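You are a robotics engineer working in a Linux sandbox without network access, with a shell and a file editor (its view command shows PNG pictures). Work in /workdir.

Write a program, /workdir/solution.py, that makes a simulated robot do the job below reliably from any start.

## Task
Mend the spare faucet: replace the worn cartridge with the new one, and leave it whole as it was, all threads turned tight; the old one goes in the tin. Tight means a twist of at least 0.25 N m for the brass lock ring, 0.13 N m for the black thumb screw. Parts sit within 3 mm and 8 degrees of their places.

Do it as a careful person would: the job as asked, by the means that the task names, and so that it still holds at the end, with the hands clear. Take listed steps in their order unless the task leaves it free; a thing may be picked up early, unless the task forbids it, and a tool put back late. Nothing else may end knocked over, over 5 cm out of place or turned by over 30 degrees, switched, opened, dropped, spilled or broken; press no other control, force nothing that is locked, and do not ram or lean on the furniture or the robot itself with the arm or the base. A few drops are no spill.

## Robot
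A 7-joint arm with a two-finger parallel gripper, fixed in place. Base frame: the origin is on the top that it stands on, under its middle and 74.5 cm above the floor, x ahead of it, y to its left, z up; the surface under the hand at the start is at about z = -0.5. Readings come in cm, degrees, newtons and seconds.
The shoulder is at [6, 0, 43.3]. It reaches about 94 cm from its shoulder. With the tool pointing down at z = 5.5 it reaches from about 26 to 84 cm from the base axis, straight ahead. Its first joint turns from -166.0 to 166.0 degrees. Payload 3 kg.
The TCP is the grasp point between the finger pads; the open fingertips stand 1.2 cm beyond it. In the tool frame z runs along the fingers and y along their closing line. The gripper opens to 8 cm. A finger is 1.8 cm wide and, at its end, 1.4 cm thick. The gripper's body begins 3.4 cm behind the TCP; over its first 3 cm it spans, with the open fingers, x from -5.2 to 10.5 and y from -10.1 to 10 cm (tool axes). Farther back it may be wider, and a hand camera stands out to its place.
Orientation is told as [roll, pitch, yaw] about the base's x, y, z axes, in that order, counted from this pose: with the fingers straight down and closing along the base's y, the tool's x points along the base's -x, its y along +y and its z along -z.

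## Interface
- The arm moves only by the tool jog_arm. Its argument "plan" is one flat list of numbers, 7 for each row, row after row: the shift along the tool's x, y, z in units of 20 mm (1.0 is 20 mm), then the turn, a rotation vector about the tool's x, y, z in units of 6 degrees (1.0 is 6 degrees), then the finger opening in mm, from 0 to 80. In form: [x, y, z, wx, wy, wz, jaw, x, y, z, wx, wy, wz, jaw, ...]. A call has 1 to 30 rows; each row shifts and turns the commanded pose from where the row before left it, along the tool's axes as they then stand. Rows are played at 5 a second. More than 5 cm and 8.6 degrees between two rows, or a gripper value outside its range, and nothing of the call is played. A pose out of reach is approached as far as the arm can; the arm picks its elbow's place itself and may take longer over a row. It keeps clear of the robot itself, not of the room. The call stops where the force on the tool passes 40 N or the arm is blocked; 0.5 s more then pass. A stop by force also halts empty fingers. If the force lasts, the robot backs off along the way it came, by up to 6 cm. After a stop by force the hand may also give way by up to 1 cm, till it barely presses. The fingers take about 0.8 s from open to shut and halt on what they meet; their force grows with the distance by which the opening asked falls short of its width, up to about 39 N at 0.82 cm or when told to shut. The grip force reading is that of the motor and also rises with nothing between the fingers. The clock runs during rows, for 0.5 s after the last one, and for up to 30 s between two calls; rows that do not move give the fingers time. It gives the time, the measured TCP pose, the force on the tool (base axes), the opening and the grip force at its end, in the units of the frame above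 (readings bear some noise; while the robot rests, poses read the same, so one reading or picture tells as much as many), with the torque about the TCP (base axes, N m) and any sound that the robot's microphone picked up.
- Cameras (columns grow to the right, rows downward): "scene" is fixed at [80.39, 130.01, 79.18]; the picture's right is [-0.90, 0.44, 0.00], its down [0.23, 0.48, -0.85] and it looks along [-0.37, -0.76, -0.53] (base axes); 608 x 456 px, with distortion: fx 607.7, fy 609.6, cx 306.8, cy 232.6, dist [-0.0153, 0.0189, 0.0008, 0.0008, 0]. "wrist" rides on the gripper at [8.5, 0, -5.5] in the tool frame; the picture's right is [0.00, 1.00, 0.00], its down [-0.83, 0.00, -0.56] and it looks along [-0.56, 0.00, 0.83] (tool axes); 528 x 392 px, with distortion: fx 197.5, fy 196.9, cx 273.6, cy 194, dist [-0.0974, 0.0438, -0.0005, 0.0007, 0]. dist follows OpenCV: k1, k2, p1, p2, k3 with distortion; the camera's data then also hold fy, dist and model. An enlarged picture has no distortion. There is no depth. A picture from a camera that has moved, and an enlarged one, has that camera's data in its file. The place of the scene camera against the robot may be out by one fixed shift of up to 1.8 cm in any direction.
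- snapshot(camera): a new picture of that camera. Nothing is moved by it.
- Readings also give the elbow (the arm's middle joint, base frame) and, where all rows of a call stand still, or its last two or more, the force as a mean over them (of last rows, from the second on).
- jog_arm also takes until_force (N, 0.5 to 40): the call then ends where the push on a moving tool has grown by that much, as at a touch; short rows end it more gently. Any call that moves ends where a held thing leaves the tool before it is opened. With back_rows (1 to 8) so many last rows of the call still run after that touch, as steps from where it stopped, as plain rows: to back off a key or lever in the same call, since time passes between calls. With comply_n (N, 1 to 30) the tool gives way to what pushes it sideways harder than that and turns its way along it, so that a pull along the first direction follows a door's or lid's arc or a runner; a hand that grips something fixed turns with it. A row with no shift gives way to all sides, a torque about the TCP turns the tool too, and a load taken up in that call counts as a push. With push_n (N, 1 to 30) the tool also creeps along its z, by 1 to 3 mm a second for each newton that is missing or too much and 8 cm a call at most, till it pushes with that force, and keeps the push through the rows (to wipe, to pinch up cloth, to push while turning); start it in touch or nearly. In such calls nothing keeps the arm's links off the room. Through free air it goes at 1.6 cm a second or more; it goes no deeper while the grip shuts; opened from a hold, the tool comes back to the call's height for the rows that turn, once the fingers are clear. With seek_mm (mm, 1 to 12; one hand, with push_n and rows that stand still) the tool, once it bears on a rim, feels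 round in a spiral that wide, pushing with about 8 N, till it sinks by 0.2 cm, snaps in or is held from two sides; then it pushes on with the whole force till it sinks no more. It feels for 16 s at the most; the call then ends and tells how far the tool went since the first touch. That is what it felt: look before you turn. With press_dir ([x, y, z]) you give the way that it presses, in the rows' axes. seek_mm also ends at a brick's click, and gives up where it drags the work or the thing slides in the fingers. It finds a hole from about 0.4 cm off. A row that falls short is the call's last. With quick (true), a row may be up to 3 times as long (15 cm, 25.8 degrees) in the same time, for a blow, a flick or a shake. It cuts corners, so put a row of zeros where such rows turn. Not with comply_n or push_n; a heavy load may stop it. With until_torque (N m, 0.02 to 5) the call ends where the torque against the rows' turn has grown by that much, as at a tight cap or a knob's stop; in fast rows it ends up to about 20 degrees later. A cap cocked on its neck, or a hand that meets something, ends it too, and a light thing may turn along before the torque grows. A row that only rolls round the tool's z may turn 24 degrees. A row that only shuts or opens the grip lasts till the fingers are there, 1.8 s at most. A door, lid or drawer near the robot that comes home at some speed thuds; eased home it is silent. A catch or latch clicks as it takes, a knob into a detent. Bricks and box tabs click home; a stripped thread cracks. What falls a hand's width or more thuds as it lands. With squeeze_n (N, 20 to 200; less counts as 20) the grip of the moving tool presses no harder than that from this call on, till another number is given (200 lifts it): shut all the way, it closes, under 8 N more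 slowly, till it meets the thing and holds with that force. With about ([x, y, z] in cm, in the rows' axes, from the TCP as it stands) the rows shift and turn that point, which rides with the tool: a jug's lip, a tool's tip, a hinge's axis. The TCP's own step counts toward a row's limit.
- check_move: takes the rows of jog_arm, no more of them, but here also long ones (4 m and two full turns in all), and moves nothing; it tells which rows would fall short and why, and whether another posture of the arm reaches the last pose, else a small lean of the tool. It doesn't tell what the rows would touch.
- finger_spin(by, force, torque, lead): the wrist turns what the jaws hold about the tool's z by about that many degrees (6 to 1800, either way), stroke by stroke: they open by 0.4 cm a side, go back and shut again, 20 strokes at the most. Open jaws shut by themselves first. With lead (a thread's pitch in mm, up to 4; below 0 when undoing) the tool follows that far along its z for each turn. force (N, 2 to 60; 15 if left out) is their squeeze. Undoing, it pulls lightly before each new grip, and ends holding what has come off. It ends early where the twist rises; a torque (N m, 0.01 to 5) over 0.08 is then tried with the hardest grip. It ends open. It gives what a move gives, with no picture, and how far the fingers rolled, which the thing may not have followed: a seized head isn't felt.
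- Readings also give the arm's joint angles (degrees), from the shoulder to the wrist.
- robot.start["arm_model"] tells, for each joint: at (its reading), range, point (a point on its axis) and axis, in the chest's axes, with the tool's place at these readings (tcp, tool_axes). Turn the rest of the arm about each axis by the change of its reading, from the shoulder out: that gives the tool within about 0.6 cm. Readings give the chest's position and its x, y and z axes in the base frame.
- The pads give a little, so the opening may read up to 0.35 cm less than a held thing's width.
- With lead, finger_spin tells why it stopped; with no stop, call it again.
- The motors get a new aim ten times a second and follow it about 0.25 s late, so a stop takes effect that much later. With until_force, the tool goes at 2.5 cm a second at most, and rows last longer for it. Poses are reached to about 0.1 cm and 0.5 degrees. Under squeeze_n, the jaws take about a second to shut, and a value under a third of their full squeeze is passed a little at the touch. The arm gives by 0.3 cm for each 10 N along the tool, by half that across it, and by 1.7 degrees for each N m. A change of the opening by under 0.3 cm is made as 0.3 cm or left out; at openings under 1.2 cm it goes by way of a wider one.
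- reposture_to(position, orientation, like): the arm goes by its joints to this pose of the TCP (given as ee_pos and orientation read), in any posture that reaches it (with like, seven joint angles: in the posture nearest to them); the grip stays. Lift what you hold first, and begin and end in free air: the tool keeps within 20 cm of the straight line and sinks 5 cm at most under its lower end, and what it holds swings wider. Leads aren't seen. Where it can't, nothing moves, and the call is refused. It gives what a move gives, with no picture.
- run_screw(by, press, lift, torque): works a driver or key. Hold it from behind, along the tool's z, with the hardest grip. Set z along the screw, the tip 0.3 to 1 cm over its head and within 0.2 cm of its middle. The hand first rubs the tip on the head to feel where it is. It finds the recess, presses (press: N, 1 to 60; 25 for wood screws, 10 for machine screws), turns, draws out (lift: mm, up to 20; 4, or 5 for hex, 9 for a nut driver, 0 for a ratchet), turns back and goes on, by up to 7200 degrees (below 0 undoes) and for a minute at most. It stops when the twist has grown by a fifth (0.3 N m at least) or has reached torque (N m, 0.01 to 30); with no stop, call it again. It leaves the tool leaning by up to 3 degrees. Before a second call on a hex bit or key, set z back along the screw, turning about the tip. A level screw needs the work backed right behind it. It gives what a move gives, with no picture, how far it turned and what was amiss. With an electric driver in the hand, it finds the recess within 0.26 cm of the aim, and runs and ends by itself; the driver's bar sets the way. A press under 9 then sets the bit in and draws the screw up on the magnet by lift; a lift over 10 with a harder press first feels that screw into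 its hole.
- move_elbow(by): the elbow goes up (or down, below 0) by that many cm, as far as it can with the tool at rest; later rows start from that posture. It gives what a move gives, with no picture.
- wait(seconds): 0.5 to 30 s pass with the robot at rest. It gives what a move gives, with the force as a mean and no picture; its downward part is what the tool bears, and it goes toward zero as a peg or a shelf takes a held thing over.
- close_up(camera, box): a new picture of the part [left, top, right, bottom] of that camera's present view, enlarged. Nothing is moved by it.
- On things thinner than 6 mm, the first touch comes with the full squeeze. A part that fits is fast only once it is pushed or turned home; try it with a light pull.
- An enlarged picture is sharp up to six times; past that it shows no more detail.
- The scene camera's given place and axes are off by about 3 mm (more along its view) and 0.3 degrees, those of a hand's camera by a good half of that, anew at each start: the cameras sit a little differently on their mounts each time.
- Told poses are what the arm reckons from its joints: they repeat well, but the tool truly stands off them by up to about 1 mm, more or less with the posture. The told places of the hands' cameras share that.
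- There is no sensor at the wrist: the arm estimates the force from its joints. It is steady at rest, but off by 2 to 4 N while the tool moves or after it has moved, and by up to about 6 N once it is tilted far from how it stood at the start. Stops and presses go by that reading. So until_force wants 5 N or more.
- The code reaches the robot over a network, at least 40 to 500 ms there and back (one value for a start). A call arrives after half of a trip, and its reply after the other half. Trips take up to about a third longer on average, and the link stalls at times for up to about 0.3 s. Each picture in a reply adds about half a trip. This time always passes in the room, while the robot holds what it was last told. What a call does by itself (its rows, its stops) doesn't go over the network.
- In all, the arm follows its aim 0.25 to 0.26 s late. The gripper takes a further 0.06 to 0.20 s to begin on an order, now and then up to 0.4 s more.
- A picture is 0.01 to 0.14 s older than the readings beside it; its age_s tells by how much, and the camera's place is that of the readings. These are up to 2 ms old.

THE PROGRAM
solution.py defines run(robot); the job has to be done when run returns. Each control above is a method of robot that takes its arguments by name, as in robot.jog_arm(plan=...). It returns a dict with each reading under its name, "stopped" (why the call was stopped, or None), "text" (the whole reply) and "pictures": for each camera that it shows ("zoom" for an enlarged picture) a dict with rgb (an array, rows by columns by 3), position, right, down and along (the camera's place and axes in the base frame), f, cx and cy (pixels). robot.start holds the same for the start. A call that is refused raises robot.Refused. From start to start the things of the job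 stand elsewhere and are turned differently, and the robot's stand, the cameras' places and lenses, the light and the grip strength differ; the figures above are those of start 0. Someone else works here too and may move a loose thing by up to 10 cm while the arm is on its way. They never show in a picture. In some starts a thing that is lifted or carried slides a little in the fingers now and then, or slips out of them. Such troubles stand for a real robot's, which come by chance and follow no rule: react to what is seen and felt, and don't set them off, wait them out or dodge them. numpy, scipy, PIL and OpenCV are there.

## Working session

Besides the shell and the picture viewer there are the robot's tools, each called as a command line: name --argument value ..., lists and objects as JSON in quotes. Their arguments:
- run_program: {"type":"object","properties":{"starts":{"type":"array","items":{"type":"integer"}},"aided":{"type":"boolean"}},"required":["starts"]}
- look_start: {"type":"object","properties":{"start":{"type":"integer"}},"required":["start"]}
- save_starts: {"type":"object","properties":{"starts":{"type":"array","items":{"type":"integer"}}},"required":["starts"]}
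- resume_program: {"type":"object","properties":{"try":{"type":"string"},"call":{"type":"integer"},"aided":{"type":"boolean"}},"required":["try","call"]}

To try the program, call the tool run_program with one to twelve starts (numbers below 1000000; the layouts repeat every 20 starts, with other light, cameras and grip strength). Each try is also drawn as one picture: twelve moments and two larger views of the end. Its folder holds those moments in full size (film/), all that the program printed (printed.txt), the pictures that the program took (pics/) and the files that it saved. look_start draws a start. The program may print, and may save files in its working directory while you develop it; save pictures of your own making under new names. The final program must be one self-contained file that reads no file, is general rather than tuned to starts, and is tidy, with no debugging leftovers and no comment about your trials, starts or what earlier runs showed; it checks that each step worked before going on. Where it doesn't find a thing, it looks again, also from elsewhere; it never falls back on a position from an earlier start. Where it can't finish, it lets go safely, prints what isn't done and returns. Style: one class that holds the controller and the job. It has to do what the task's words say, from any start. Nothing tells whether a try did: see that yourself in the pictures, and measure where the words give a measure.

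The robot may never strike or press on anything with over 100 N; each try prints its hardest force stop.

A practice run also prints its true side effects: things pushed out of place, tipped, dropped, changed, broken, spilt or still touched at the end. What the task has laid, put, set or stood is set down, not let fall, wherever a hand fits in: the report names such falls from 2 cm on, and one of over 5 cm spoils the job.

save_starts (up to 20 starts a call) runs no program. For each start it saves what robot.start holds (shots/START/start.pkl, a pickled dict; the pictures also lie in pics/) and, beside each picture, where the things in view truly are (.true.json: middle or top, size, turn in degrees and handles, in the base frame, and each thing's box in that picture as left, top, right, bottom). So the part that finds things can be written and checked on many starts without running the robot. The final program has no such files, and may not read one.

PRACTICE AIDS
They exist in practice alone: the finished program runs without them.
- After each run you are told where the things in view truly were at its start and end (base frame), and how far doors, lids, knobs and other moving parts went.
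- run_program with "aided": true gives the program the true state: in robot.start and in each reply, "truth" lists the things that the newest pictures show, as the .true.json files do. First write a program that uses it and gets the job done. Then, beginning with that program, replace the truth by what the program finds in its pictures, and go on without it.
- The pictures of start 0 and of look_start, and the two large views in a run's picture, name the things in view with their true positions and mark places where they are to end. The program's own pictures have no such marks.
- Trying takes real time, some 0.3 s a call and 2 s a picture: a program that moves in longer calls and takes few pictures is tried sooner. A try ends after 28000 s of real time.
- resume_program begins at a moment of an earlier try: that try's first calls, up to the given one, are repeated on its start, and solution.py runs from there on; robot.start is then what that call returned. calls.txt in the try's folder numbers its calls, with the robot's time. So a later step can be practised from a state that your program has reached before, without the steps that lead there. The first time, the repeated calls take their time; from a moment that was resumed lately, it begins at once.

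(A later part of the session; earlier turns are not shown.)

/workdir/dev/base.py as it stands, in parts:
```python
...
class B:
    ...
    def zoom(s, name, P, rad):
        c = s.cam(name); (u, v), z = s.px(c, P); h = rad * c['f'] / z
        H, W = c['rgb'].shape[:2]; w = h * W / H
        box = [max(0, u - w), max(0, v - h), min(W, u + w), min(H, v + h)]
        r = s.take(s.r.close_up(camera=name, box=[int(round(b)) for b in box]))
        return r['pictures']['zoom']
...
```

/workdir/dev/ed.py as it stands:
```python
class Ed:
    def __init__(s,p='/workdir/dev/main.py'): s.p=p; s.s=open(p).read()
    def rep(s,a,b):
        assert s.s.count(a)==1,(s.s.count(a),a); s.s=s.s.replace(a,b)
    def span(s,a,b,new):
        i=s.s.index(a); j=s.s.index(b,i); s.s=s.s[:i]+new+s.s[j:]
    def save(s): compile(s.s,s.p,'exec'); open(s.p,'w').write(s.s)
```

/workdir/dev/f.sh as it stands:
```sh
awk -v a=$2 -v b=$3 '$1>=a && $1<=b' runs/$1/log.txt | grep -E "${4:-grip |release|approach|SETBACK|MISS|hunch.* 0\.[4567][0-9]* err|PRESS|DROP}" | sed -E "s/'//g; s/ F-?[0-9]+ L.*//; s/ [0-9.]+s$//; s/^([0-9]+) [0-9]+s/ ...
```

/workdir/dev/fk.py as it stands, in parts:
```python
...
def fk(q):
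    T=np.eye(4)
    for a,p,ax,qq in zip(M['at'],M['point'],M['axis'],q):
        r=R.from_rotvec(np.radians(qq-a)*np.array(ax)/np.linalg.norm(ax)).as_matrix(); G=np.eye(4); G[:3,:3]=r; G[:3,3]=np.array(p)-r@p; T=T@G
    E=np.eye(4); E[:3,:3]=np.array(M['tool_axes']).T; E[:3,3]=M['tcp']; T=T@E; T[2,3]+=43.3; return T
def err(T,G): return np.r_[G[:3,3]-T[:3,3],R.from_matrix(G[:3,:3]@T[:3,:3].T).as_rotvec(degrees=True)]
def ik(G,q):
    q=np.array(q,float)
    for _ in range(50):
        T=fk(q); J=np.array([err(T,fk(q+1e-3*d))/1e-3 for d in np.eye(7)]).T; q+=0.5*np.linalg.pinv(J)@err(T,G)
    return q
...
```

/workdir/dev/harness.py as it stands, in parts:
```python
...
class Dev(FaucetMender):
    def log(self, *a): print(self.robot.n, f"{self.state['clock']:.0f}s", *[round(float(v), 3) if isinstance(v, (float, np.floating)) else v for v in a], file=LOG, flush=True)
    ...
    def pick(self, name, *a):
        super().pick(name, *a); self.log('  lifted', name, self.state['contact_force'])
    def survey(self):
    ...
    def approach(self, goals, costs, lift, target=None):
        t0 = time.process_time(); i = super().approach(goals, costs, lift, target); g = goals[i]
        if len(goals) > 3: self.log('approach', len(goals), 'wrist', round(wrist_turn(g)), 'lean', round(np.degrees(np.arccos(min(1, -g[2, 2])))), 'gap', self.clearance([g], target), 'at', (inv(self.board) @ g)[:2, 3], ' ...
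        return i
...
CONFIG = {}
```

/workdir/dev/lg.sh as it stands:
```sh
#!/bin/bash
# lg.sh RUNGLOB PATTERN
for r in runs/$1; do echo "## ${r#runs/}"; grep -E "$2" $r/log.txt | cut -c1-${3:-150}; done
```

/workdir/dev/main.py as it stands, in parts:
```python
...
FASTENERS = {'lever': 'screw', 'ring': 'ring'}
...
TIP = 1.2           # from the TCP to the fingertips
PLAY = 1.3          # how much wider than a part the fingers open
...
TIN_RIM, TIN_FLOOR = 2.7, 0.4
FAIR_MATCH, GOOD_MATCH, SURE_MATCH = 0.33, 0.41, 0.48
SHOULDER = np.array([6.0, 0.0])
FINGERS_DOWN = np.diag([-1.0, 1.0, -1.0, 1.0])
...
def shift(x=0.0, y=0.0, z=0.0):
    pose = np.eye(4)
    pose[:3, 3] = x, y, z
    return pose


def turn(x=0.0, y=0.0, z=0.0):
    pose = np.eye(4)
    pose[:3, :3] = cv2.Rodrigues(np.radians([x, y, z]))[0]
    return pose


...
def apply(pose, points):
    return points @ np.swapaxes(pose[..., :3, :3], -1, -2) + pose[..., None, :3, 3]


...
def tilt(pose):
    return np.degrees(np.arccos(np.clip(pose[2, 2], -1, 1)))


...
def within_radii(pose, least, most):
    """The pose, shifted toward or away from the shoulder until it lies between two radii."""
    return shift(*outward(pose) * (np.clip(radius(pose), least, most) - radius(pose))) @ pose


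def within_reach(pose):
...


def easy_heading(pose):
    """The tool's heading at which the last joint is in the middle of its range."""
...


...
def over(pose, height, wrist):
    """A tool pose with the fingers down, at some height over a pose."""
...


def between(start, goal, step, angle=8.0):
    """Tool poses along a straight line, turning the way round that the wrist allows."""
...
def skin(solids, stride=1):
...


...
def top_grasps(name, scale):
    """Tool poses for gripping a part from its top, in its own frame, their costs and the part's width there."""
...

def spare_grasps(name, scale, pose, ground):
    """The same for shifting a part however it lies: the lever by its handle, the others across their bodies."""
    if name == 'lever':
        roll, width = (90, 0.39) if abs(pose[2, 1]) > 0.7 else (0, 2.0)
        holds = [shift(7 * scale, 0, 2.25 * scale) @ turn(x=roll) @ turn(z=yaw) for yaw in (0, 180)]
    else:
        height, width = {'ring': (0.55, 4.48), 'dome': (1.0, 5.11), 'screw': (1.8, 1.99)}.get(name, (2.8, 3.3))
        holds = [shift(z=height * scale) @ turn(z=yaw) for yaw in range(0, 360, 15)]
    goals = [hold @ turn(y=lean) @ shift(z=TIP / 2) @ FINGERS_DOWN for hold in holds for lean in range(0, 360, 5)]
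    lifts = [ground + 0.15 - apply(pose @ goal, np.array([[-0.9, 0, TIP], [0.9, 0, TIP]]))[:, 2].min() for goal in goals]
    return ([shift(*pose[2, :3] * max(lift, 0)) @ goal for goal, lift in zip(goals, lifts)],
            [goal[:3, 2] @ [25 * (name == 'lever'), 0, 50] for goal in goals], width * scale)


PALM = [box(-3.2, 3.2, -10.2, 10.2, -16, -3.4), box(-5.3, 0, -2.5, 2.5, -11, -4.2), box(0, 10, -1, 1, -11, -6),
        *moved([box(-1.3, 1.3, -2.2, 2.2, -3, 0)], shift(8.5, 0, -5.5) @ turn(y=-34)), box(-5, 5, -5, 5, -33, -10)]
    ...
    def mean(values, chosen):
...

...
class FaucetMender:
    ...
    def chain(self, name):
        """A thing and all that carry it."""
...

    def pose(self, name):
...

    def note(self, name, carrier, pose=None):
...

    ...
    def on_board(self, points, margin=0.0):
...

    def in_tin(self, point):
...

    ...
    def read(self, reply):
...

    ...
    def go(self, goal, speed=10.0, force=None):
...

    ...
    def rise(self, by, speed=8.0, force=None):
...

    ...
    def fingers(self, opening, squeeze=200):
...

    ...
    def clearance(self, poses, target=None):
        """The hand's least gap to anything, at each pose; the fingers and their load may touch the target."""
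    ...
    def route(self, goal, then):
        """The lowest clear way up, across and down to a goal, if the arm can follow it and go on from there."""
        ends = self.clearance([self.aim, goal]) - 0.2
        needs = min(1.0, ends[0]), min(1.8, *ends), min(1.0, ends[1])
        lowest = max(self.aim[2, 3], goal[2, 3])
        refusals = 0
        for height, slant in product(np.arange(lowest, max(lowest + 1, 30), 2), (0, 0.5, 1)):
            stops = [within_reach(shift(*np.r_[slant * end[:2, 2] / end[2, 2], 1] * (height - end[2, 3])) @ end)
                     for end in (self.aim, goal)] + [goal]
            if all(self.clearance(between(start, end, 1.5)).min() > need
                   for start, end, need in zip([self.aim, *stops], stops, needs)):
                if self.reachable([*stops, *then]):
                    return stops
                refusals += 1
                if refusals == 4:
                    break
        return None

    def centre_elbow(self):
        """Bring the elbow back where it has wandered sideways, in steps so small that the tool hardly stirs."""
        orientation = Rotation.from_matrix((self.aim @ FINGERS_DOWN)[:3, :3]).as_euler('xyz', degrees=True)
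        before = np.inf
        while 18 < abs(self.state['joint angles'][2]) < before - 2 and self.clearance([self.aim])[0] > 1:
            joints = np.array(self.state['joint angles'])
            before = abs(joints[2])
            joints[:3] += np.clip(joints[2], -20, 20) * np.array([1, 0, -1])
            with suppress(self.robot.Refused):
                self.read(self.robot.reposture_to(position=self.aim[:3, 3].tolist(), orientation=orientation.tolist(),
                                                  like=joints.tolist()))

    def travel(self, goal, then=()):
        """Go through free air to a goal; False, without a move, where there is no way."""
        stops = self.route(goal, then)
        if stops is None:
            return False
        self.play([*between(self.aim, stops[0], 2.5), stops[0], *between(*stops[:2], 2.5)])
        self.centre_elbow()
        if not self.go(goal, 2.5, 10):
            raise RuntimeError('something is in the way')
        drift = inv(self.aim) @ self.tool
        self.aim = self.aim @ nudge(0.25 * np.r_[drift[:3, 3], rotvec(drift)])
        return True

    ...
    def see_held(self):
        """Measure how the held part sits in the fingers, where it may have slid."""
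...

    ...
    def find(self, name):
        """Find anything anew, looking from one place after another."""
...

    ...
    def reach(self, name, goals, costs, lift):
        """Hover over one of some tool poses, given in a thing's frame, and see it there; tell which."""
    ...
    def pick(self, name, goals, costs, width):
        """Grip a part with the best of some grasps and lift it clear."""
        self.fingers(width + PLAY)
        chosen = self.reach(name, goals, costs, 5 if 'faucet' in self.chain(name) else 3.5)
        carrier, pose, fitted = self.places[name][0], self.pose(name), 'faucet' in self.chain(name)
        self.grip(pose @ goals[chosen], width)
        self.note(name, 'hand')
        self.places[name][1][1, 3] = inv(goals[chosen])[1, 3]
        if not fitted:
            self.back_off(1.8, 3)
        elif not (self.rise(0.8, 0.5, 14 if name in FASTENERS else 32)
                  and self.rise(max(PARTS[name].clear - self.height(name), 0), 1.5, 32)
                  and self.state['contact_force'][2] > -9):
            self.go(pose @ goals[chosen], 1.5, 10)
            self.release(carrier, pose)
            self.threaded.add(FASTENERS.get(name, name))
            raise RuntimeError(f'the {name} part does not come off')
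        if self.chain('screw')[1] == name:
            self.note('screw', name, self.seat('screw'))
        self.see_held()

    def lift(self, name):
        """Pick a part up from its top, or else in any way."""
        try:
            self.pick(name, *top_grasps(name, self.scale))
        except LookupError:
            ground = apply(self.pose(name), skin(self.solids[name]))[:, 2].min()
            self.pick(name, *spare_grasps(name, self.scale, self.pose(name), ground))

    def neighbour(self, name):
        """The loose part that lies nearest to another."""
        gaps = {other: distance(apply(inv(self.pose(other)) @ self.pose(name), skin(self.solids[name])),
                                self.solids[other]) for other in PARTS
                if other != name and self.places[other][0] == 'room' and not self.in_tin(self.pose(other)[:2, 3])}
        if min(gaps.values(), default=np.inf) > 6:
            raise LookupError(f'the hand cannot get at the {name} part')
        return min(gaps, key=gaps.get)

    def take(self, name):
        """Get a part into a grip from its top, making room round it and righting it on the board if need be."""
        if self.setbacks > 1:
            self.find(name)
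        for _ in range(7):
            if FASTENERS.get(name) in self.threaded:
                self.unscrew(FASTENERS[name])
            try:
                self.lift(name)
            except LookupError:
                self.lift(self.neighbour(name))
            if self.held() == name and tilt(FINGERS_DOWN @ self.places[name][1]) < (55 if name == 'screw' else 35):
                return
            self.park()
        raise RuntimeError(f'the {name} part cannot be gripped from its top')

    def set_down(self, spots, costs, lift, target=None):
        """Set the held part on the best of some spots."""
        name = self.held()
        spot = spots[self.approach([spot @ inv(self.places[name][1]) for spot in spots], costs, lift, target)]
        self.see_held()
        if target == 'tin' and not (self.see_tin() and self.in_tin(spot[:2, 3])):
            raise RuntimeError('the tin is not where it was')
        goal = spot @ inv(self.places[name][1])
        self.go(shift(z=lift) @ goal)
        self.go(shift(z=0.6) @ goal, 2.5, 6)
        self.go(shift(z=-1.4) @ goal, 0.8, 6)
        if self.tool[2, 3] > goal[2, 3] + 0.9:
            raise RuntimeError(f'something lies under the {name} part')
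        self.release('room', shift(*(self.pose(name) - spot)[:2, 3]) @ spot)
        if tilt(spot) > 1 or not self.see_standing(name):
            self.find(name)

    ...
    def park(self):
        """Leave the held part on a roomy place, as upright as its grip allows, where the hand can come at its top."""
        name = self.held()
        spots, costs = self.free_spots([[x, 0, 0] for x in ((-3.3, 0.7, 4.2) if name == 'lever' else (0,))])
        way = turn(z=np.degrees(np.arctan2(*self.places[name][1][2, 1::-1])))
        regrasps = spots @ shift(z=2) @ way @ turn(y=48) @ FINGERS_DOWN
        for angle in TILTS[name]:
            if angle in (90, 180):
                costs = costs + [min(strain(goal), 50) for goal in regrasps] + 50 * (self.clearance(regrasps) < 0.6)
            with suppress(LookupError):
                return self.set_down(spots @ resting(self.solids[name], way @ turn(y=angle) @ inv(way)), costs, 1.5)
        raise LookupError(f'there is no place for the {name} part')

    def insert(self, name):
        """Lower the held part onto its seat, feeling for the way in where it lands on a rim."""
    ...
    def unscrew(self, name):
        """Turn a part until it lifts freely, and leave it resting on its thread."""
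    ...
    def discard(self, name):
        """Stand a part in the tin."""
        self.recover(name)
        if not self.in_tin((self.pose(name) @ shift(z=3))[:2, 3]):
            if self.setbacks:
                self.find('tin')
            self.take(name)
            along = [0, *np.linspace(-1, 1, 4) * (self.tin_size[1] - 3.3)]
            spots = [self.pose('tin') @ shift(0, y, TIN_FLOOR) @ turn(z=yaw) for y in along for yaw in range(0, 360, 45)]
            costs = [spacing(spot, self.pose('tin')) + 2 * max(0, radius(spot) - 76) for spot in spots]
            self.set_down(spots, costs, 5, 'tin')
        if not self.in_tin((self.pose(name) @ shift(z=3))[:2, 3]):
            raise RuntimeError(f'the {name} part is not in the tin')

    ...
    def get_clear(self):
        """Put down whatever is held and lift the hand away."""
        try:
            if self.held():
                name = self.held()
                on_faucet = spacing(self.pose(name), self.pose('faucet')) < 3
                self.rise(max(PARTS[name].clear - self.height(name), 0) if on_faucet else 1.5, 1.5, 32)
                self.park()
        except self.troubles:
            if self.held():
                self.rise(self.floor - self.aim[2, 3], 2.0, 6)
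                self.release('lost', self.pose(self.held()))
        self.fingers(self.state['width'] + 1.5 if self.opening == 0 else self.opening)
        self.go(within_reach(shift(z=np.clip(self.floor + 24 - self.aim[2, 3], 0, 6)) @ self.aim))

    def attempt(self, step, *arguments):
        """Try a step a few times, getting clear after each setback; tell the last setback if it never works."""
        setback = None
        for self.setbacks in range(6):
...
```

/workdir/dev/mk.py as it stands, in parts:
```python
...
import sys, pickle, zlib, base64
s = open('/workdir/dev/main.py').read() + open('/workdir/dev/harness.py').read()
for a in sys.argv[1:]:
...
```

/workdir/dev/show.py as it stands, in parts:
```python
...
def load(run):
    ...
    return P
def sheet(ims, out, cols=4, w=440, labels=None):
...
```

View /workdir/runs/043_start61/film.png

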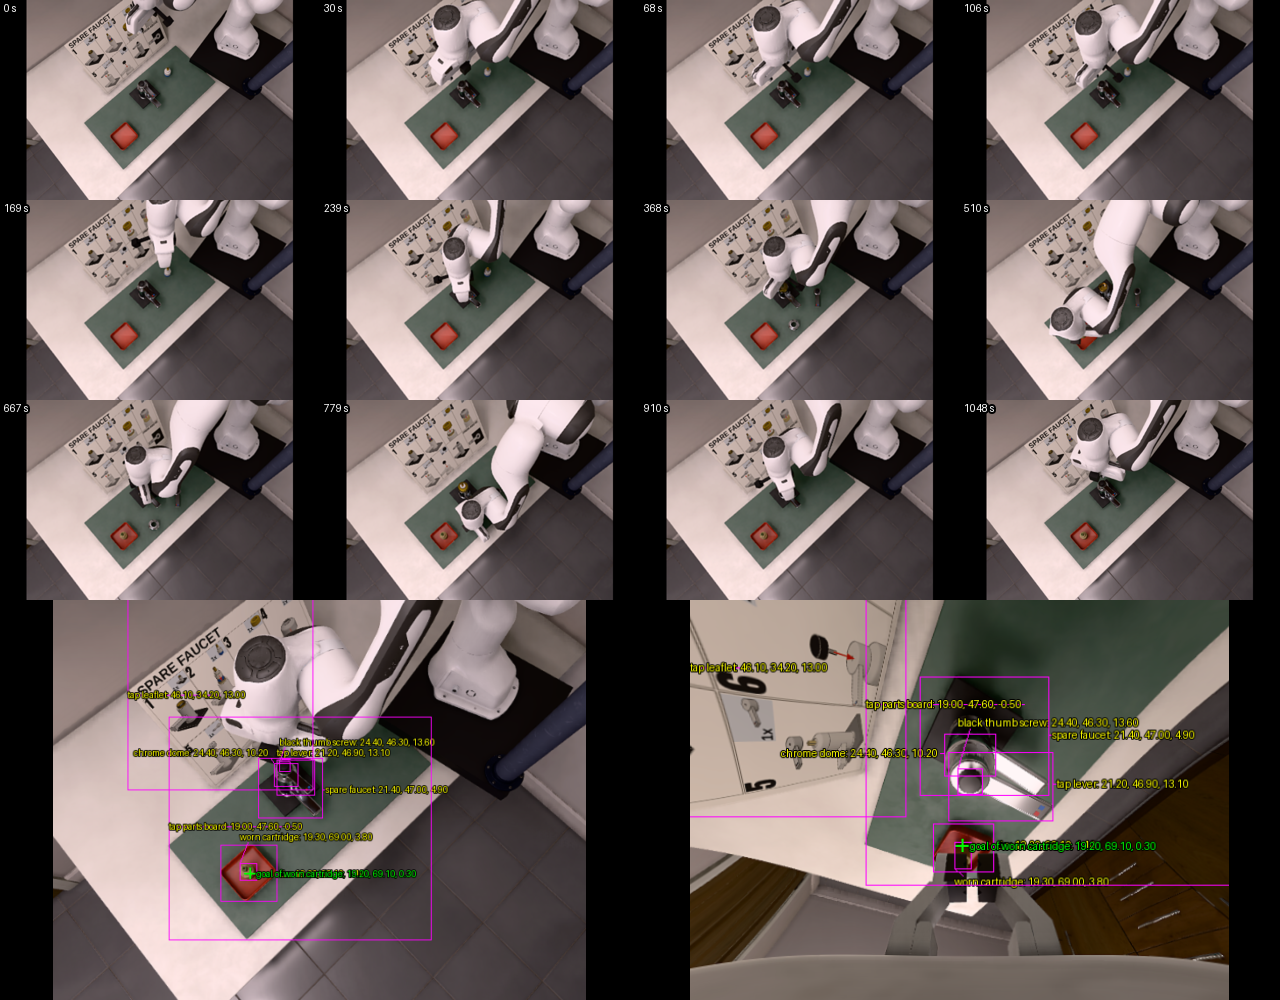

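```bash
cd /workdir && for r in runs/043_*; do echo $r $(grep -c . $r/calls.txt) $(grep -ci "left the tool" $r/calls.txt); done; head -30 runs/043_start61/calls.txt | cut -c1-200; cat start0/pics/000_scene.true.json 2>/dev/null | head -50; ls start0 start0/pics
```

```text
runs/043_start60 720 0
runs/043_start61 663 0
runs/043_start62 717 0
runs/043_start63 695 0
runs/043_start64 787 0
runs/043_start65 750 0
runs/043_start66 688 0
runs/043_start67 703 0
runs/043_start68 599 0
runs/043_start69 634 0
runs/043_start70 709 0
runs/043_start71 604 0
1 0.1 s snapshot
2 3.2 s jog_arm
3 5.0 s jog_arm
4 5.0 s close_up
5 6.5 s reposture_to
6 9.5 s jog_arm
7 9.5 s close_up
8 12.7 s jog_arm
9 12.8 s close_up
10 16.0 s jog_arm
11 16.1 s close_up
12 16.4 s check_move
13 18.1 s jog_arm
14 23.0 s jog_arm
15 23.1 s close_up
16 23.4 s close_up
17 27.6 s check_move
18 30.1 s jog_arm
19 31.5 s reposture_to
20 32.3 s jog_arm
21 32.5 s close_up
22 34.8 s check_move
23 37.5 s jog_arm
24 41.3 s jog_arm
25 41.4 s close_up
26 43.9 s check_move
27 47.0 s jog_arm
28 47.8 s jog_arm
29 47.9 s close_up
30 50.4 s check_move
start0:
pics

start0/pics:
000_scene.json
000_scene.png
000_wrist.json
000_wrist.png
```

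```bash
cd /workdir && ls runs | head -20; ls runs/002*/pics runs/003*/pics 2>/dev/null | head -60; cat dev/show.py; ls dev
```

```text
002_start1
003_start1
004_start1
005_start1
006_start1
007_start1
008_start1
009_start1
010_start1
011_start1
012_start1
013_start1
014_start1
015_start1
016_start1
017_start0
018_start0
019_start12
019_start2
019_start5
runs/002_start1/pics:
000_scene.json
000_scene.png
000_wrist.json
000_wrist.png
001_zoom.json
001_zoom.png
002_zoom.json
002_zoom.png
003_zoom.json
003_zoom.png
004_zoom.json
004_zoom.png
005_zoom.json
005_zoom.png
006_zoom.json
006_zoom.png
007_zoom.json
007_zoom.png
008_zoom.json
008_zoom.png
009_zoom.json
009_zoom.png
011_zoom.json
011_zoom.png
012_zoom.json
012_zoom.png

runs/003_start1/pics:
000_scene.json
000_scene.png
000_wrist.json
000_wrist.png
003_wrist.json
003_wrist.png
004_wrist.json
004_wrist.png
006_zoom.json
006_zoom.png
011_wrist.json
011_wrist.png
012_zoom.json
012_zoom.png
016_zoom.json
016_zoom.png
017_scene.json
017_scene.png
018_zoom.json
018_zoom.png
020_zoom.json
020_zoom.png
023_zoom.json
023_zoom.png
024_zoom.json
024_zoom.png
027_zoom.json
027_zoom.png
028_zoom.json
028_zoom.png
import sys, pickle, cv2, numpy as np
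def load(run):
    P = pickle.load(open(f'{run}/pics.pkl','rb'))
    for p in P: p['pic']['rgb'] = cv2.imdecode(p['pic']['rgb'], cv2.IMREAD_UNCHANGED)
    return P
def sheet(ims, out, cols=4, w=440, labels=None):
    T=[]
    for i,im in enumerate(ims):
        h=int(w*392/528); t=cv2.resize(im,(w,h),interpolation=cv2.INTER_AREA).copy()
        if labels: cv2.putText(t,str(labels[i]),(4,16),cv2.FONT_HERSHEY_SIMPLEX,0.5,(255,255,0),1,cv2.LINE_AA)
        T.append(t)
    while len(T)%cols: T.append(np.zeros_like(T[0]))
    M=np.vstack([np.hstack(T[i:i+cols]) for i in range(0,len(T),cols)])
    cv2.imwrite(out,M[...,::-1])
if __name__=='__main__':
    P=load(sys.argv[1])
    if len(sys.argv)==2:
        for i,p in enumerate(P): print(i,p['tag'],p['camera'],p['pic']['rgb'].shape, round(p['pic']['f']))
    else:
        idx=eval(sys.argv[2]); sheet([P[i]['pic']['rgb'] for i in idx],'m1.png',int(sys.argv[3]) if len(sys.argv)>3 else 4,int(sys.argv[4]) if len(sys.argv)>4 else 440,[f"{i} {P[i]['tag']}" for i in idx])
def pick(items, cols=4, w=440):
    ims=[];lab=[]
    for run,tag,*k in items:
        P=[p for p in load('runs/'+run) if p['tag']==tag]
        if not P: continue
        p=P[k[0] if k else -1]; ims.append(p['pic']['rgb']); lab.append(run[4:]+' '+tag)
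    sheet(ims,'m1.png',cols,w,lab)
base.py
bench.py
bev.py
cal.pkl
cal.py
cases.pkl
collect.py
core.py
core0.py
dims.py
e1.py
e2.py
e3.py
ed.py
f.sh
fk.py
harness.py
lay.py
lg.sh
main.py
main_030.py
main_038.py
main_042.py
mk.py
off.py
show.py
t1.py
t10.py
t2.py
t3.py
t4.pkl
t4.py
t5.py
t6.py
t7.py
t8.py
t9.py
v1.py
v2.py
x1.py
x2.py
x3.py
x4.py
x5.py
x6.py
```

```bash
cd /workdir && python3 -c "
import sys; sys.path.insert(0,'dev')
from show import *
import glob
f=sorted(glob.glob('runs/002_start1/pics/*zoom.png'))
sheet([cv2.imread(x)[...,::-1] for x in f[:9]],'m1.png',3,520,f[:9])"
```

```text
(no output)
```

View /workdir/m1.png

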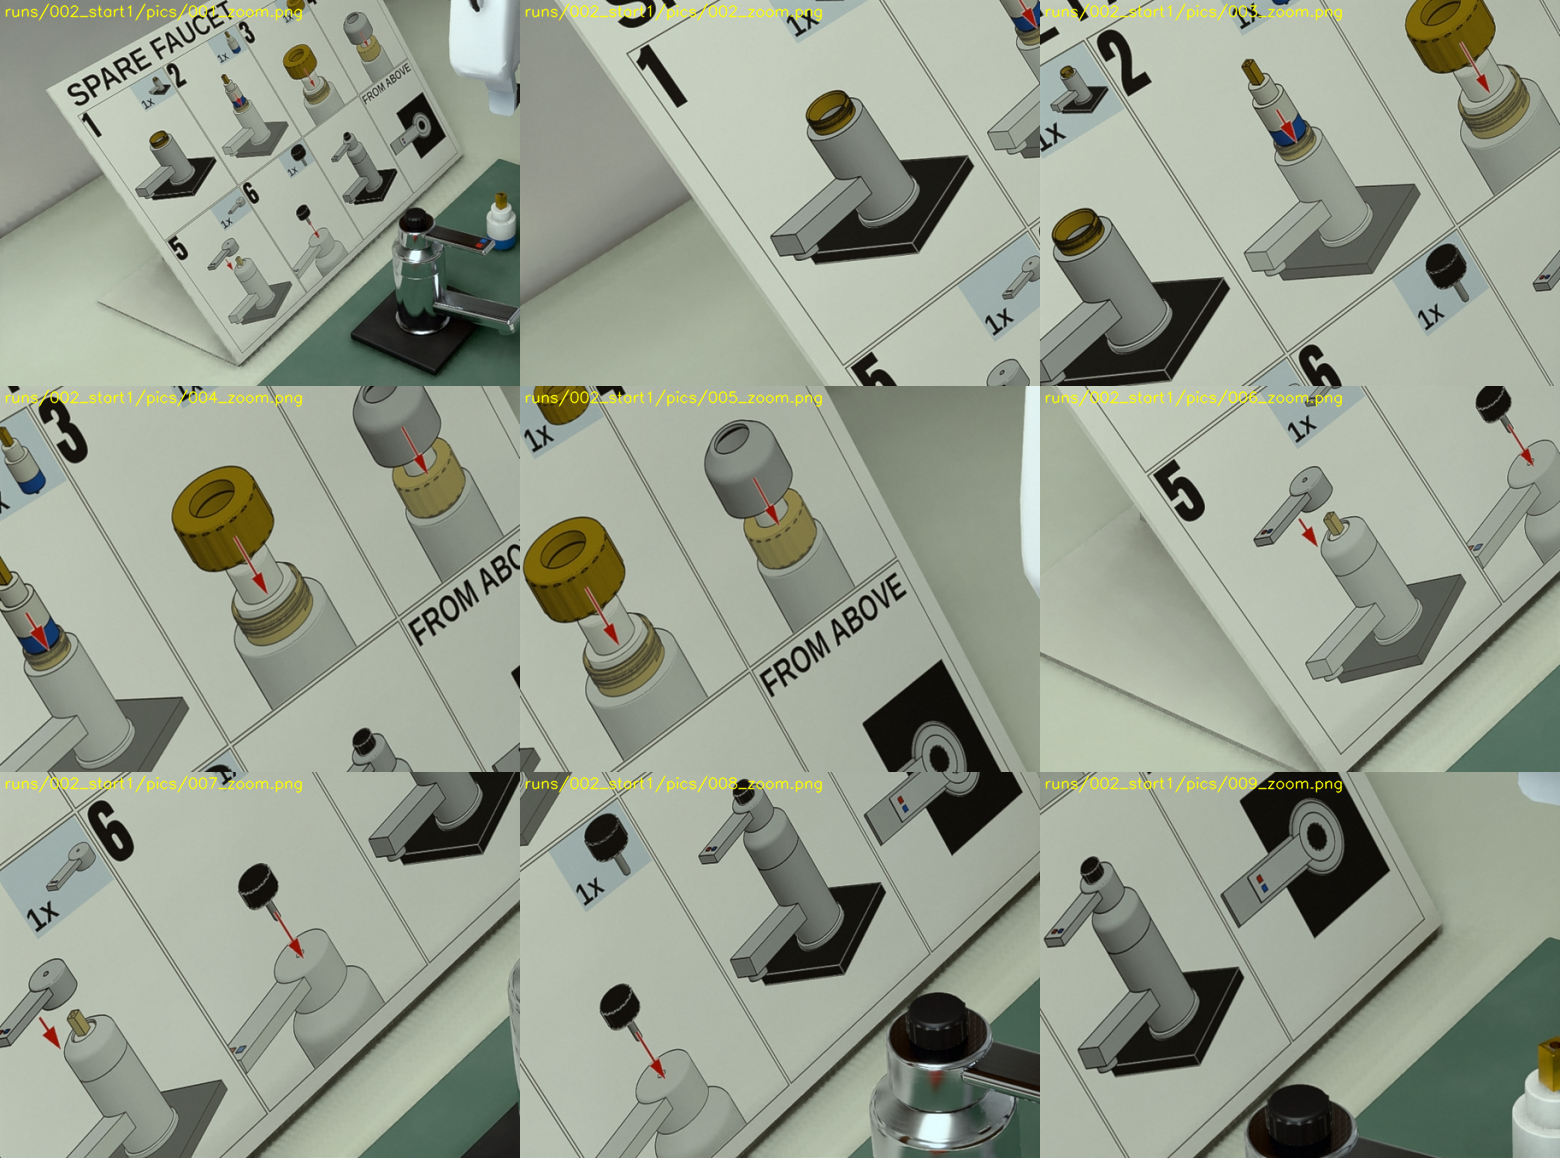

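```bash
cd /workdir && python3 -c "
import pickle,numpy as np
np.set_printoptions(suppress=True,precision=0,linewidth=200)
J=pickle.load(open('runs/042_start2/joints.pkl','rb'))
for n,k,q,e,p,o in J:
    if 805<=n<=900: print(n,k,np.array(q),np.array(p),np.array(o))
" | head -30; bash dev/f.sh 042_start2 780 900 "grip |release|approach|SETBACK|MISS|check|DROP" 170 | head -24; grep -h " tin #" runs/042_*/log.txt | head -4 | cut -c1-200; cat dev/fk.py | head -30
```

```text
805 jog_arm [   5.   40.   15.  137.   10.   41. -164.] [34. 17.  4.] [ -0. -40. 174.]
806 jog_arm [   5.   41.   15.  136.   10.   40. -164.] [34. 17.  3.] [ -0. -40. 174.]
807 jog_arm [   5.   41.   15.  136.   10.   40. -164.] [34. 17.  3.] [ -0. -40. 174.]
808 jog_arm [   5.   41.   15.  136.   10.   40. -164.] [34. 17.  3.] [ -0. -40. 174.]
809 jog_arm [   3.   33.   17.  140.   11.   44. -163.] [34. 17.  8.] [ -0. -40. 174.]
811 jog_arm [   3.   33.   17.  140.   11.   45. -163.] [34. 17.  8.] [ -0. -40. 174.]
813 jog_arm [  -0.   37.   43.  144.  105.  -26. -127.] [34. 17. 10.] [-0.  0. 57.]
814 reposture_to [   5.   35.   37.  142.  113.  -22. -135.] [34. 17. 10.] [ 0.  0. 57.]
815 reposture_to [   8.   34.   34.  141.  117.  -21. -139.] [34. 17. 10.] [ 0.  0. 57.]
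816 reposture_to [  10.   33.   32.  140.  121.  -20. -142.] [34. 17. 10.] [ 0.  0. 57.]
817 reposture_to [  12.   33.   29.  140.  125.  -19. -147.] [34. 17. 10.] [ 0.  0. 57.]
818 reposture_to [  12.   33.   29.  140.  125.  -19. -147.] [34. 17. 10.] [ 0.  0. 57.]
819 jog_arm [  12.   33.   29.  140.  125.  -19. -147.] [34. 17. 10.] [ 0.  0. 57.]
822 jog_arm [  15.   32.   26.  139.  130.  -18. -135.] [34. 17. 10.] [ 0.  0. 42.]
823 reposture_to [  15.   32.   26.  139.  130.  -18. -135.] [34. 17. 10.] [ 0.  0. 42.]
824 jog_arm [  15.   32.   26.  139.  130.  -18. -135.] [34. 17. 10.] [ 0.  0. 42.]
826 jog_arm [  16.   32.   25.  139.  131.  -18. -133.] [34. 17. 10.] [ 0.  0. 39.]
827 jog_arm [  25.   36.   17.  138.  127.  -12. -128.] [34. 17.  7.] [ 0.  0. 39.]
828 jog_arm [  25.   36.   16.  138.  127.  -12. -128.] [34. 17.  7.] [ 0.  0. 39.]
829 jog_arm [  20.   34.   22.  139.  127.  -15. -129.] [34. 17.  9.] [ 0.  0. 39.]
895 jog_arm [  15.   32.   26.  139.  128.  -17. -131.] [34. 17. 10.] [ 0.  0. 39.]
898 jog_arm [  13.   33.   34.  143.  115.  -19. -158.] [33. 19. 10.] [ 0. -0. 83.]
899 reposture_to [  15.   32.   31.  142.  120.  -18. -163.] [33. 19. 10.] [ 0. -0. 83.]
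900 reposture_to [  15.   32.   31.  142.  119.  -18. -162.] [33. 18. 10.] [ 0. -0. 83.]
786 approach 1728 wrist -34 lean 51 gap [0.48] at [-2.66 25.4 ] r 33
790 grip worn 3.263 45.7 [ 0.01 -0. 0.13] [-1.9, 0.6, -2.6] 129.0
802 approach 184 wrist 98 lean 39 gap [0.74] at [-1. 24.92] r 33
806 release worn room dz -0.25 [-1.9, -1.2, -1.5] tilt 1
819 approach 52 wrist -19 lean 0 gap [2.96] at [-0.85 25. ] r 33
824 approach 52 wrist -34 lean 0 gap [2.96] at [-0.74 25.28] r 33
828 grip worn 0.907 46.0 [0. 0.01 0.03] [-1.1, -1.8, -0.3] -52.0
831 check would fall short: row 2, 3, 4, 5 (row 2: joint 5, 6 at its end (1 is at the shoulder); short by 11.4 cm and 11.0 degrees; another 
832 check would fall short: row 2, 3, 4, 5 (row 2: joint 5, 6 at its end (1 is at the shoulder); short by 11.4 cm and 11.0 degrees; another 
833 check would fall short: row 2, 3, 4, 5 (row 2: joint 5, 6 at its end (1 is at the shoulder); short by 11.4 cm and 11.0 degrees; another 
834 check would fall short: row 2, 3, 4, 5 (row 2: joint 5, 6 at its end (1 is at the shoulder); short by 13.6 cm and 13.0 degrees; another 
835 check would fall short: row 2, 3, 4, 5 (row 2: joint 5, 6 at its end (1 is at the shoulder); short by 11.4 cm and 22.0 degrees; another 
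836 check would fall short: row 2, 3, 4, 5 (row 2: joint 5, 6 at its end (1 is at the shoulder); short by 11.4 cm and 22.0 degrees; another 
837 check would fall short: row 2, 3, 4, 5 (row 2: joint 5, 6 at its end (1 is at the shoulder); short by 11.4 cm and 22.0 degrees; another 
838 check would fall short: row 2, 3, 4, 5 (row 2: joint 5, 6 at its end (1 is at the shoulder); short by 13.8 cm and 27.0 degrees; another 
839 check would fall short: row 2, 3, 4, 5 (row 2: joint 5, 6 at its end (1 is at the shoulder); short by 11.4 cm and 1.0 degrees; another p
840 check would fall short: row 2, 3, 4, 5 (row 2: joint 5, 6 at its end (1 is at the shoulder); short by 11.4 cm and 1.0 degrees; another p
841 check would fall short: row 2, 3, 4, 5 (row 2: joint 5, 6 at its end (1 is at the shoulder); short by 11.4 cm and 1.0 degrees; another p
842 check would fall short: row 2, 3, 4, 5 (row 2: joint 5, 6 at its end (1 is at the shoulder); short by 13.6 cm and 1.0 degrees; another p
843 check would fall short: row 2, 3, 4, 5 (row 2: joint 5, 6 at its end (1 is at the shoulder); short by 12.2 cm and 12.0 degrees; another 
844 check would fall short: row 2, 3, 4, 5 (row 2: joint 5, 6 at its end (1 is at the shoulder); short by 12.2 cm and 12.0 degrees; another 
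845 check would fall short: row 2, 3, 4, 5 (row 2: joint 5, 6 at its end (1 is at the shoulder); short by 12.2 cm and 12.0 degrees; another 
846 check would fall short: row 2, 3, 4, 5 (row 2: joint 5, 6 at its end (1 is at the shoulder); short by 13.8 cm and 13.0 degrees; another 
847 check would fall short: row 2, 3, 4, 5, 6 (row 2: joint 5, 6 at its end (1 is at the shoulder); short by 4.3 cm and 12.0 degrees; anothe
53 92s tin #13 False False [10.9, 7.8]
57 99s tin #14 True ('err [ 0.15 -0.12  0.1 ] tilt 0.0/None yaw -0.8', array([ 8.18, 10.87])) [10.9, 7.8]
53 111s tin #13 False False [9.6, 8.9]
57 120s tin #14 True ('err [0.02 0.02 0.06] tilt 0.0/None yaw -1.5', array([9.27, 9.44])) [9.6, 8.9]
import pickle,numpy as np
from scipy.spatial.transform import Rotation as R
M=pickle.load(open('/workdir/shots/29/start.pkl','rb'))['arm_model']
def fk(q):
    T=np.eye(4)
    for a,p,ax,qq in zip(M['at'],M['point'],M['axis'],q):
        r=R.from_rotvec(np.radians(qq-a)*np.array(ax)/np.linalg.norm(ax)).as_matrix(); G=np.eye(4); G[:3,:3]=r; G[:3,3]=np.array(p)-r@p; T=T@G
    E=np.eye(4); E[:3,:3]=np.array(M['tool_axes']).T; E[:3,3]=M['tcp']; T=T@E; T[2,3]+=43.3; return T
def err(T,G): return np.r_[G[:3,3]-T[:3,3],R.from_matrix(G[:3,:3]@T[:3,:3].T).as_rotvec(degrees=True)]
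def ik(G,q):
    q=np.array(q,float)
    for _ in range(50):
        T=fk(q); J=np.array([err(T,fk(q+1e-3*d))/1e-3 for d in np.eye(7)]).T; q+=0.5*np.linalg.pinv(J)@err(T,G)
    return q
if __name__=='__main__':
    np.set_printoptions(suppress=True,precision=1,linewidth=200)
    for q in ([75.3, 13.6, -62.4, 151.9, 30.2, 24.7, 63.5],[89.6, -49.1, -66.6, 142.7, -47.2, 69.8, -119.6],[31.4, 32.9, -34.1, 99.2, 16.3, 51.3, -55.0],[52.3, -9.0, -38.7, 153.3, -10.0, 34.4, 72.4],[30,60,-30,60,30,60,0]):
        q=np.array(q,float);G=fk(q)
        for k in range(4):
            d=np.clip(q[2],-15,15); q2=ik(G,q+d*np.array([1,0,-1,0,0,0,0])); e=err(G,fk((q+q2)/2)); print(q2,e[:3].round(2).tolist(),e[3:]); q=q2
        print()
```

```bash
cd /workdir && cat > /tmp/a.py <<'E'
import sys; sys.path.insert(0,'dev')
from fk import *
import glob
np.set_printoptions(suppress=True,precision=1,linewidth=200)
for q in ([0,37,43,144,105,-26,-127],[15,32,26,139,130,-18,-135],[25,36,17,138,127,-12,-128],[25,10,17,145,150,-25,-128]):
    q=np.array(q,float); G=fk(q); l=q.copy(); l[0]+=l[2]; l[2]=0; l[6]+=l[4]; l[4]=0; l[5]*=-1
    q2=ik(G,l); print(q2,[err(G,fk(q+(q2-q)*s))[:3].round(1).tolist() for s in (.25,.5,.75)])
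# how often does q5 get large
for r in sorted(glob.glob('runs/0[34]*/joints.pkl')):
    J=pickle.load(open(r,'rb'))
    if not J: continue
    q=np.array([j[2] for j in J]); i=abs(q[:,4]).argmax()
    if abs(q[i,4])>55: print(r[5:-11],J[i][0],q[i],np.array(J[i][4]),np.array(J[i][5]))
E
python3 /tmp/a.py
```

```text
[ 34.1  20.3  -2.4 163.7  -0.2  -4.  -25.1] [[4.2, -0.8, -0.8], [5.5, -0.0, -0.6], [3.9, 0.6, -0.3]]
[ 31.8  20.1  -0.9 164.   -0.4  -3.9  -9.7] [[5.3, -2.8, 0.1], [7.4, -2.3, 0.5], [5.5, -0.6, 0.4]]
[ 30.9  29.    0.  161.1  -1.8 -10.   -6.5] [[4.4, -3.2, 0.2], [6.5, -3.2, 0.4], [5.1, -1.5, 0.3]]
[ 31.3 -10.9  -7.2 172.4 -37.   15.4  42.7] [[10.3, -2.4, 2.7], [12.8, 0.9, 4.3], [7.7, 3.0, 2.8]]
033_start23 387 [ 123.6   17.8  -94.6  153.4 -145.6  -32.7  -12. ] [25.7 16.4 24.3] [  -0.1    0.2 -169.2]
033_start25 264 [  45.    30.9  -19.4  158.1  126.    12.5 -103.6] [28.7  1.2  7.2] [0.2 0.2 5.1]
033_start29 286 [ -44.8   31.4   18.4  157.4 -128.2   12.    25.4] [28.7 -1.7  6.9] [-0.1  0.  74.4]
034_start42 79 [ -11.5   58.8   40.4  137.7 -164.4   46.4  -51.1] [37.  31.8  2.2] [   0.1   39.9 -141.9]
038_start52 229 [  29.8   34.    34.   138.1  -56.8   22.  -115. ] [19.4 43.6 11.1] [   0.     0.2 -131.3]
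041_start45 590 [  33.8   39.5    0.8  137.6 -101.3   37.9   -4.7] [41.1 17.6  2.9] [ -0.2  38.1 139.2]
041_start49 313 [ -48.4   31.5   20.7  158.3 -126.4   13.3   24. ] [28.5 -1.8  7. ] [ 0.1  0.  72.7]
041_start50 1065 [  91.3   42.9    7.   139.6 -117.8    5.4  -38.6] [-6.8 28.9  1.6] [  -0.1    0.2 -107.1]
041_start52 409 [ 98.7  41.5  -2.4 132.2 -62.7  34.9 -11.2] [ 6.4 40.2  2.3] [ -0.2  33.9 168.8]
041_start53 358 [ 29.1  29.7   5.9 134.5 -62.1  30.1  29.7] [44.6 25.4 10.2] [-21.1  10.3  60.9]
041_start54 512 [-81.1 -76.7  89.1 124.1  78.2  83.2  24.6] [55.6 19.3 27.2] [ -0.1  -0.3 -49.2]
041_start55 1864 [ 21.2  37.1  -5.3 133.7  66.7  50.5  10.3] [41.2 18.6  6.1] [  0.1  44.3 -56.3]
042_start0 501 [  -2.9   34.4   36.4  138.6  -59.2   23.  -113.4] [39.  30.9 11.3] [  -0.1    0.2 -161.3]
042_start1 855 [ 82.8  40.   -2.7 136.5 -66.6   8.9 -22.8] [ 8.8 40.8  2.6] [ -0.1   9.9 169.9]
042_start2 1256 [  14.    21.7   27.   137.9  155.8  -24.5 -157.4] [32.7 18.7 17.4] [-0.1  0.  39. ]
042_start5 981 [ 52.4  43.8 -40.  148.4 -65.  -18.4 -45.1] [40.4  9.2  5.3] [  0.4  10.3 131.4]
```

```bash
cd /workdir && cat > /tmp/e.py <<'E'
import sys; sys.path.insert(0,'/workdir/dev')
from ed import Ed
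e=Ed()
e.rep("0.33, 0.41, 0.48","0.33, 0.38, 0.48")
e.span("def spare_grasps(","PALM = [",'''def spare_grasps(name, scale, solids, pose):
    """The same for shifting a part however it lies: the lever by its handle, the others across their bodies."""
    if name == 'lever':
        roll, width = (90, 0.39) if abs(pose[2, 1]) > 0.7 else (0, 2.0)
        holds = [shift(7 * scale, 0, 2.25 * scale) @ turn(x=roll) @ turn(z=yaw) for yaw in (0, 180)]
    else:
        height, width = {'ring': (0.55, 4.48), 'dome': (1.0, 5.11), 'screw': (1.8, 1.99)}.get(name, (3.2, 3.3))
        holds = [shift(z=height * scale) @ turn(z=yaw) for yaw in range(0, 360, 15)]
    ground, tips = apply(pose, skin(solids))[:, 2].min() + 0.15, np.array([[-0.9, 0, TIP], [0.9, 0, TIP]])
    goals, costs = [], []
    for hold, lean in product(holds, range(0, 360, 5)):
        goal = hold @ turn(y=lean) @ shift(z=TIP / 2) @ FINGERS_DOWN
        goals.append(shift(*pose[2, :3] * max(ground - apply(pose @ goal, tips)[:, 2].min(), 0)) @ goal)
        costs.append(50 * goal[2, 2] + (25 * goal[0, 2] if name == 'lever' else -15 * goal[2, 0]))
    return goals, costs, width * scale


''')
e.rep("""        lowest = max(self.aim[2, 3], goal[2, 3])
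""","""        leaning = max(self.aim[2, 2], goal[2, 2]) > -0.96  # low down, a change of lean may turn the wrist over
        lowest = max(self.aim[2, 3], goal[2, 3], 24 * leaning)
""")
e.span("    def centre_elbow(self):","    def travel(",'''    def reposture(self, pose, like):
        orientation = Rotation.from_matrix((pose @ FINGERS_DOWN)[:3, :3]).as_euler('xyz', degrees=True)
        with suppress(self.robot.Refused):
            self.read(self.robot.reposture_to(position=pose[:3, 3].tolist(), orientation=orientation.tolist(),
                                              like=[float(angle) for angle in like]))
            self.aim = pose

    def centre_elbow(self):
        """Bring the elbow back where it has wandered sideways, in steps so small that the tool hardly stirs."""
        before = np.inf
        while 18 < abs(self.state['joint angles'][2]) < before - 2 and self.clearance([self.aim])[0] > 1:
            joints = self.state['joint angles']
            before = abs(joints[2])
            self.reposture(self.aim, joints + np.clip(joints[2], -20, 20) * np.array([1, 0, -1, 0, 0, 0, 0]))

''')
e.rep('''        """Grip a part with the best of some grasps and lift it clear."""
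        self.fingers(width + PLAY)
        chosen = self.reach(name, goals, costs, 5 if 'faucet' in self.chain(name) else 3.5)
''','''        """Grip a part with the best of some grasps and lift it clear; False where none can be reached."""
        self.fingers(width + PLAY)
        try:
            chosen = self.reach(name, goals, costs, 5 if 'faucet' in self.chain(name) else 3.5)
        except LookupError:
            return False
''')
e.span("        self.see_held()\n\n    def lift(self","    def set_down(",'''        self.see_held()
        return True

    def drag(self, name):
        """Slide a loose part that the hand cannot get round into the open, under the fingertips."""
        points = apply(self.pose(name), skin(self.solids[name][:2]))
        if self.places[name][0] != 'room' or self.in_tin(points.mean(0)[:2]):
            raise LookupError(f'the hand cannot get at the {name} part')
        self.fingers(1.5)
        goals = [over(shift(*points.mean(0)[:2], points[:, 2].max()), TIP, wrist) for wrist in range(-135, 136, 15)]
        goal = goals[self.approach(goals, np.zeros(len(goals)), 1.5, name)]
        ways = [shift(*6 * turn(z=yaw)[:2, 0]) for yaw in range(0, 360, 20)]
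        way = max(ways, key=lambda way: self.clearance(between(goal, way @ goal, 1.5), name).clip(max=3).mean()
                  + sum(self.on_board((way @ goal)[:2, 3], margin) for margin in range(8)) / 4)
        self.rise(-2.5, 0.8, 6)
        self.go(way @ self.aim, 2.0, 12)
        self.rise(3)
        self.note(name, 'room', way @ self.pose(name))
        self.find(name)

    def take(self, name):
        """Get a part into a grip from its top, first freeing it and righting it on the board if need be."""
        if self.setbacks > 1:
            self.find(name)
        for _ in range(7):
            if FASTENERS.get(name) in self.threaded:
                self.unscrew(FASTENERS[name])
            from_top = self.pick(name, *top_grasps(name, self.scale))
            if from_top and (name == 'screw' or tilt(FINGERS_DOWN @ self.places[name][1]) < 35):
                return
            if from_top or self.pick(name, *spare_grasps(name, self.scale, self.solids[name], self.pose(name))):
                self.park()
            else:
                self.drag(name)
        raise RuntimeError(f'the {name} part cannot be gripped from its top')

''')
e.rep("""        regrasps = spots @ shift(z=2) @ way @ turn(y=48) @ FINGERS_DOWN
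""","""        lean = turn(y=48) if name in ('lever', 'screw') else turn(y=26) @ turn(z=180)
        regrasps = spots @ shift(z=2) @ way @ lean @ FINGERS_DOWN
""")
e.rep("""        self.go(within_reach(shift(z=np.clip(self.floor + 24 - self.aim[2, 3], 0, 6)) @ self.aim))
""","""        self.go(within_reach(shift(z=np.clip(self.floor + 24 - self.aim[2, 3], 0, 6)) @ self.aim))
        if abs(self.state['joint angles'][4]) > 90:  # the wrist has turned over
            aloft = over(within_radii(shift(*self.aim[:2, 3]), 34, 70), 32, 0)
            self.reposture(aloft, [easy_heading(aloft) - 45, 0, 0, 130, 0, 40, 0])
""")
e.rep("""            spots = [self.pose('tin') @ shift(0, y, TIN_FLOOR) @ turn(z=yaw) for y in along for yaw in range(0, 360, 45)]
""","""            spots = [self.pose('tin') @ shift(0, y, TIN_FLOOR) @ turn(z=yaw)
                     for y, yaw in product(along, range(0, 360, 45))]
""")
e.save()
h=Ed('/workdir/dev/harness.py')
h.rep("super().pick(name, *a); self.log('  lifted', name, self.state['contact_force'])","r = super().pick(name, *a); self.log('  lifted' if r else 'NOGRASP', name, len(a[0]), self.state['contact_force']); return r\n    def drag(self, name):\n        p = self.pose(name); self.log('DRAG', name, (inv(self.pose('faucet')) @ p)[:3, 3]); super().drag(name); self.log('DRAG to', (inv(self.pose('faucet')) @ self.pose(name))[:3, 3])")
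h.save()
E
python3 /tmp/e.py; bash dev/lg.sh "042_start{2,7,18,1}" "x" >/dev/null 2>&1; for s in 2 7 18; do echo "# $s"; grep -E "====|DROP" runs/042_start$s/log.txt | cut -c1-70; done; grep -E "====|DROP" runs/041_start46/log.txt | cut -c1-70
```

```text
# 2
0 0s ==== survey elbow [-5. -5. -5.]
115 225s ==== remove lever elbow [ 0. 15.  8.]
198 368s DROP lever [-2.87  3.94 15.85]
247 464s ==== remove dome elbow [-6.  8.  7.]
270 506s ==== remove ring elbow [ 5. 14. 13.]
339 633s DROP ring [ 9.44 -8.6  12.44]
380 697s ==== discard worn elbow [-6. 15.  6.]
394 729s DROP worn [  1.64 -15.1   17.98]
1471 1906s ==== get_clear elbow [-20.  15.   4.]
# 7
0 0s ==== survey elbow [5. 5. 5.]
103 196s ==== remove lever elbow [ 3. 13. 10.]
173 312s DROP lever [ 0.55  7.93 16.24]
222 405s ==== remove dome elbow [-4. 11. 10.]
237 427s DROP dome [ 1.   -3.62 16.17]
275 507s ==== remove ring elbow [ 4. 15. 13.]
343 623s DROP ring [ 9.43 -8.51 15.9 ]
383 690s ==== discard worn elbow [-7. 13.  8.]
397 722s DROP worn [  2.64 -17.52  18.23]
# 18
0 0s ==== survey elbow [4. 4. 4.]
103 233s ==== remove lever elbow [-3. 13.  7.]
174 375s DROP lever [ 5.06 14.4  14.06]
227 482s ==== remove dome elbow [-10.   7.   1.]
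251 542s ==== remove ring elbow [ 1. 11. 11.]
306 654s DROP ring [ 9.39  8.85 13.48]
346 730s ==== discard worn elbow [-10.  11.   3.]
369 788s ==== fit new elbow [3. 5. 5.]
593 1245s ==== get_clear elbow [-2.  5. -1.]
0 0s ==== survey elbow [4. 4. 4.]
101 210s ==== remove lever elbow [-1. 12. 10.]
180 367s ==== remove dome elbow [-8. 10.  9.]
203 414s ==== remove ring elbow [ 5. 11. 11.]
259 520s DROP ring [ -6.24 -13.49  12.83]
300 592s ==== discard worn elbow [-9. 11.  0.]
314 626s DROP worn [ -0.63 -10.42  17.82]
546 1065s ==== get_clear elbow [-4. 11.  1.]
```

```bash
cd /workdir && cat > dev/x7.py <<'E'
rng = np.random.default_rng()
CONFIG['drops'] = {'discard worn': rng.uniform(5.5, 7), 'fit new': rng.uniform(1.3, 4)}
CONFIG['most'] = 1100
CONFIG['stop'] = 'fit ring'
E
python3 dev/mk.py extra=dev/x7.py
```

```text
(no output)
```

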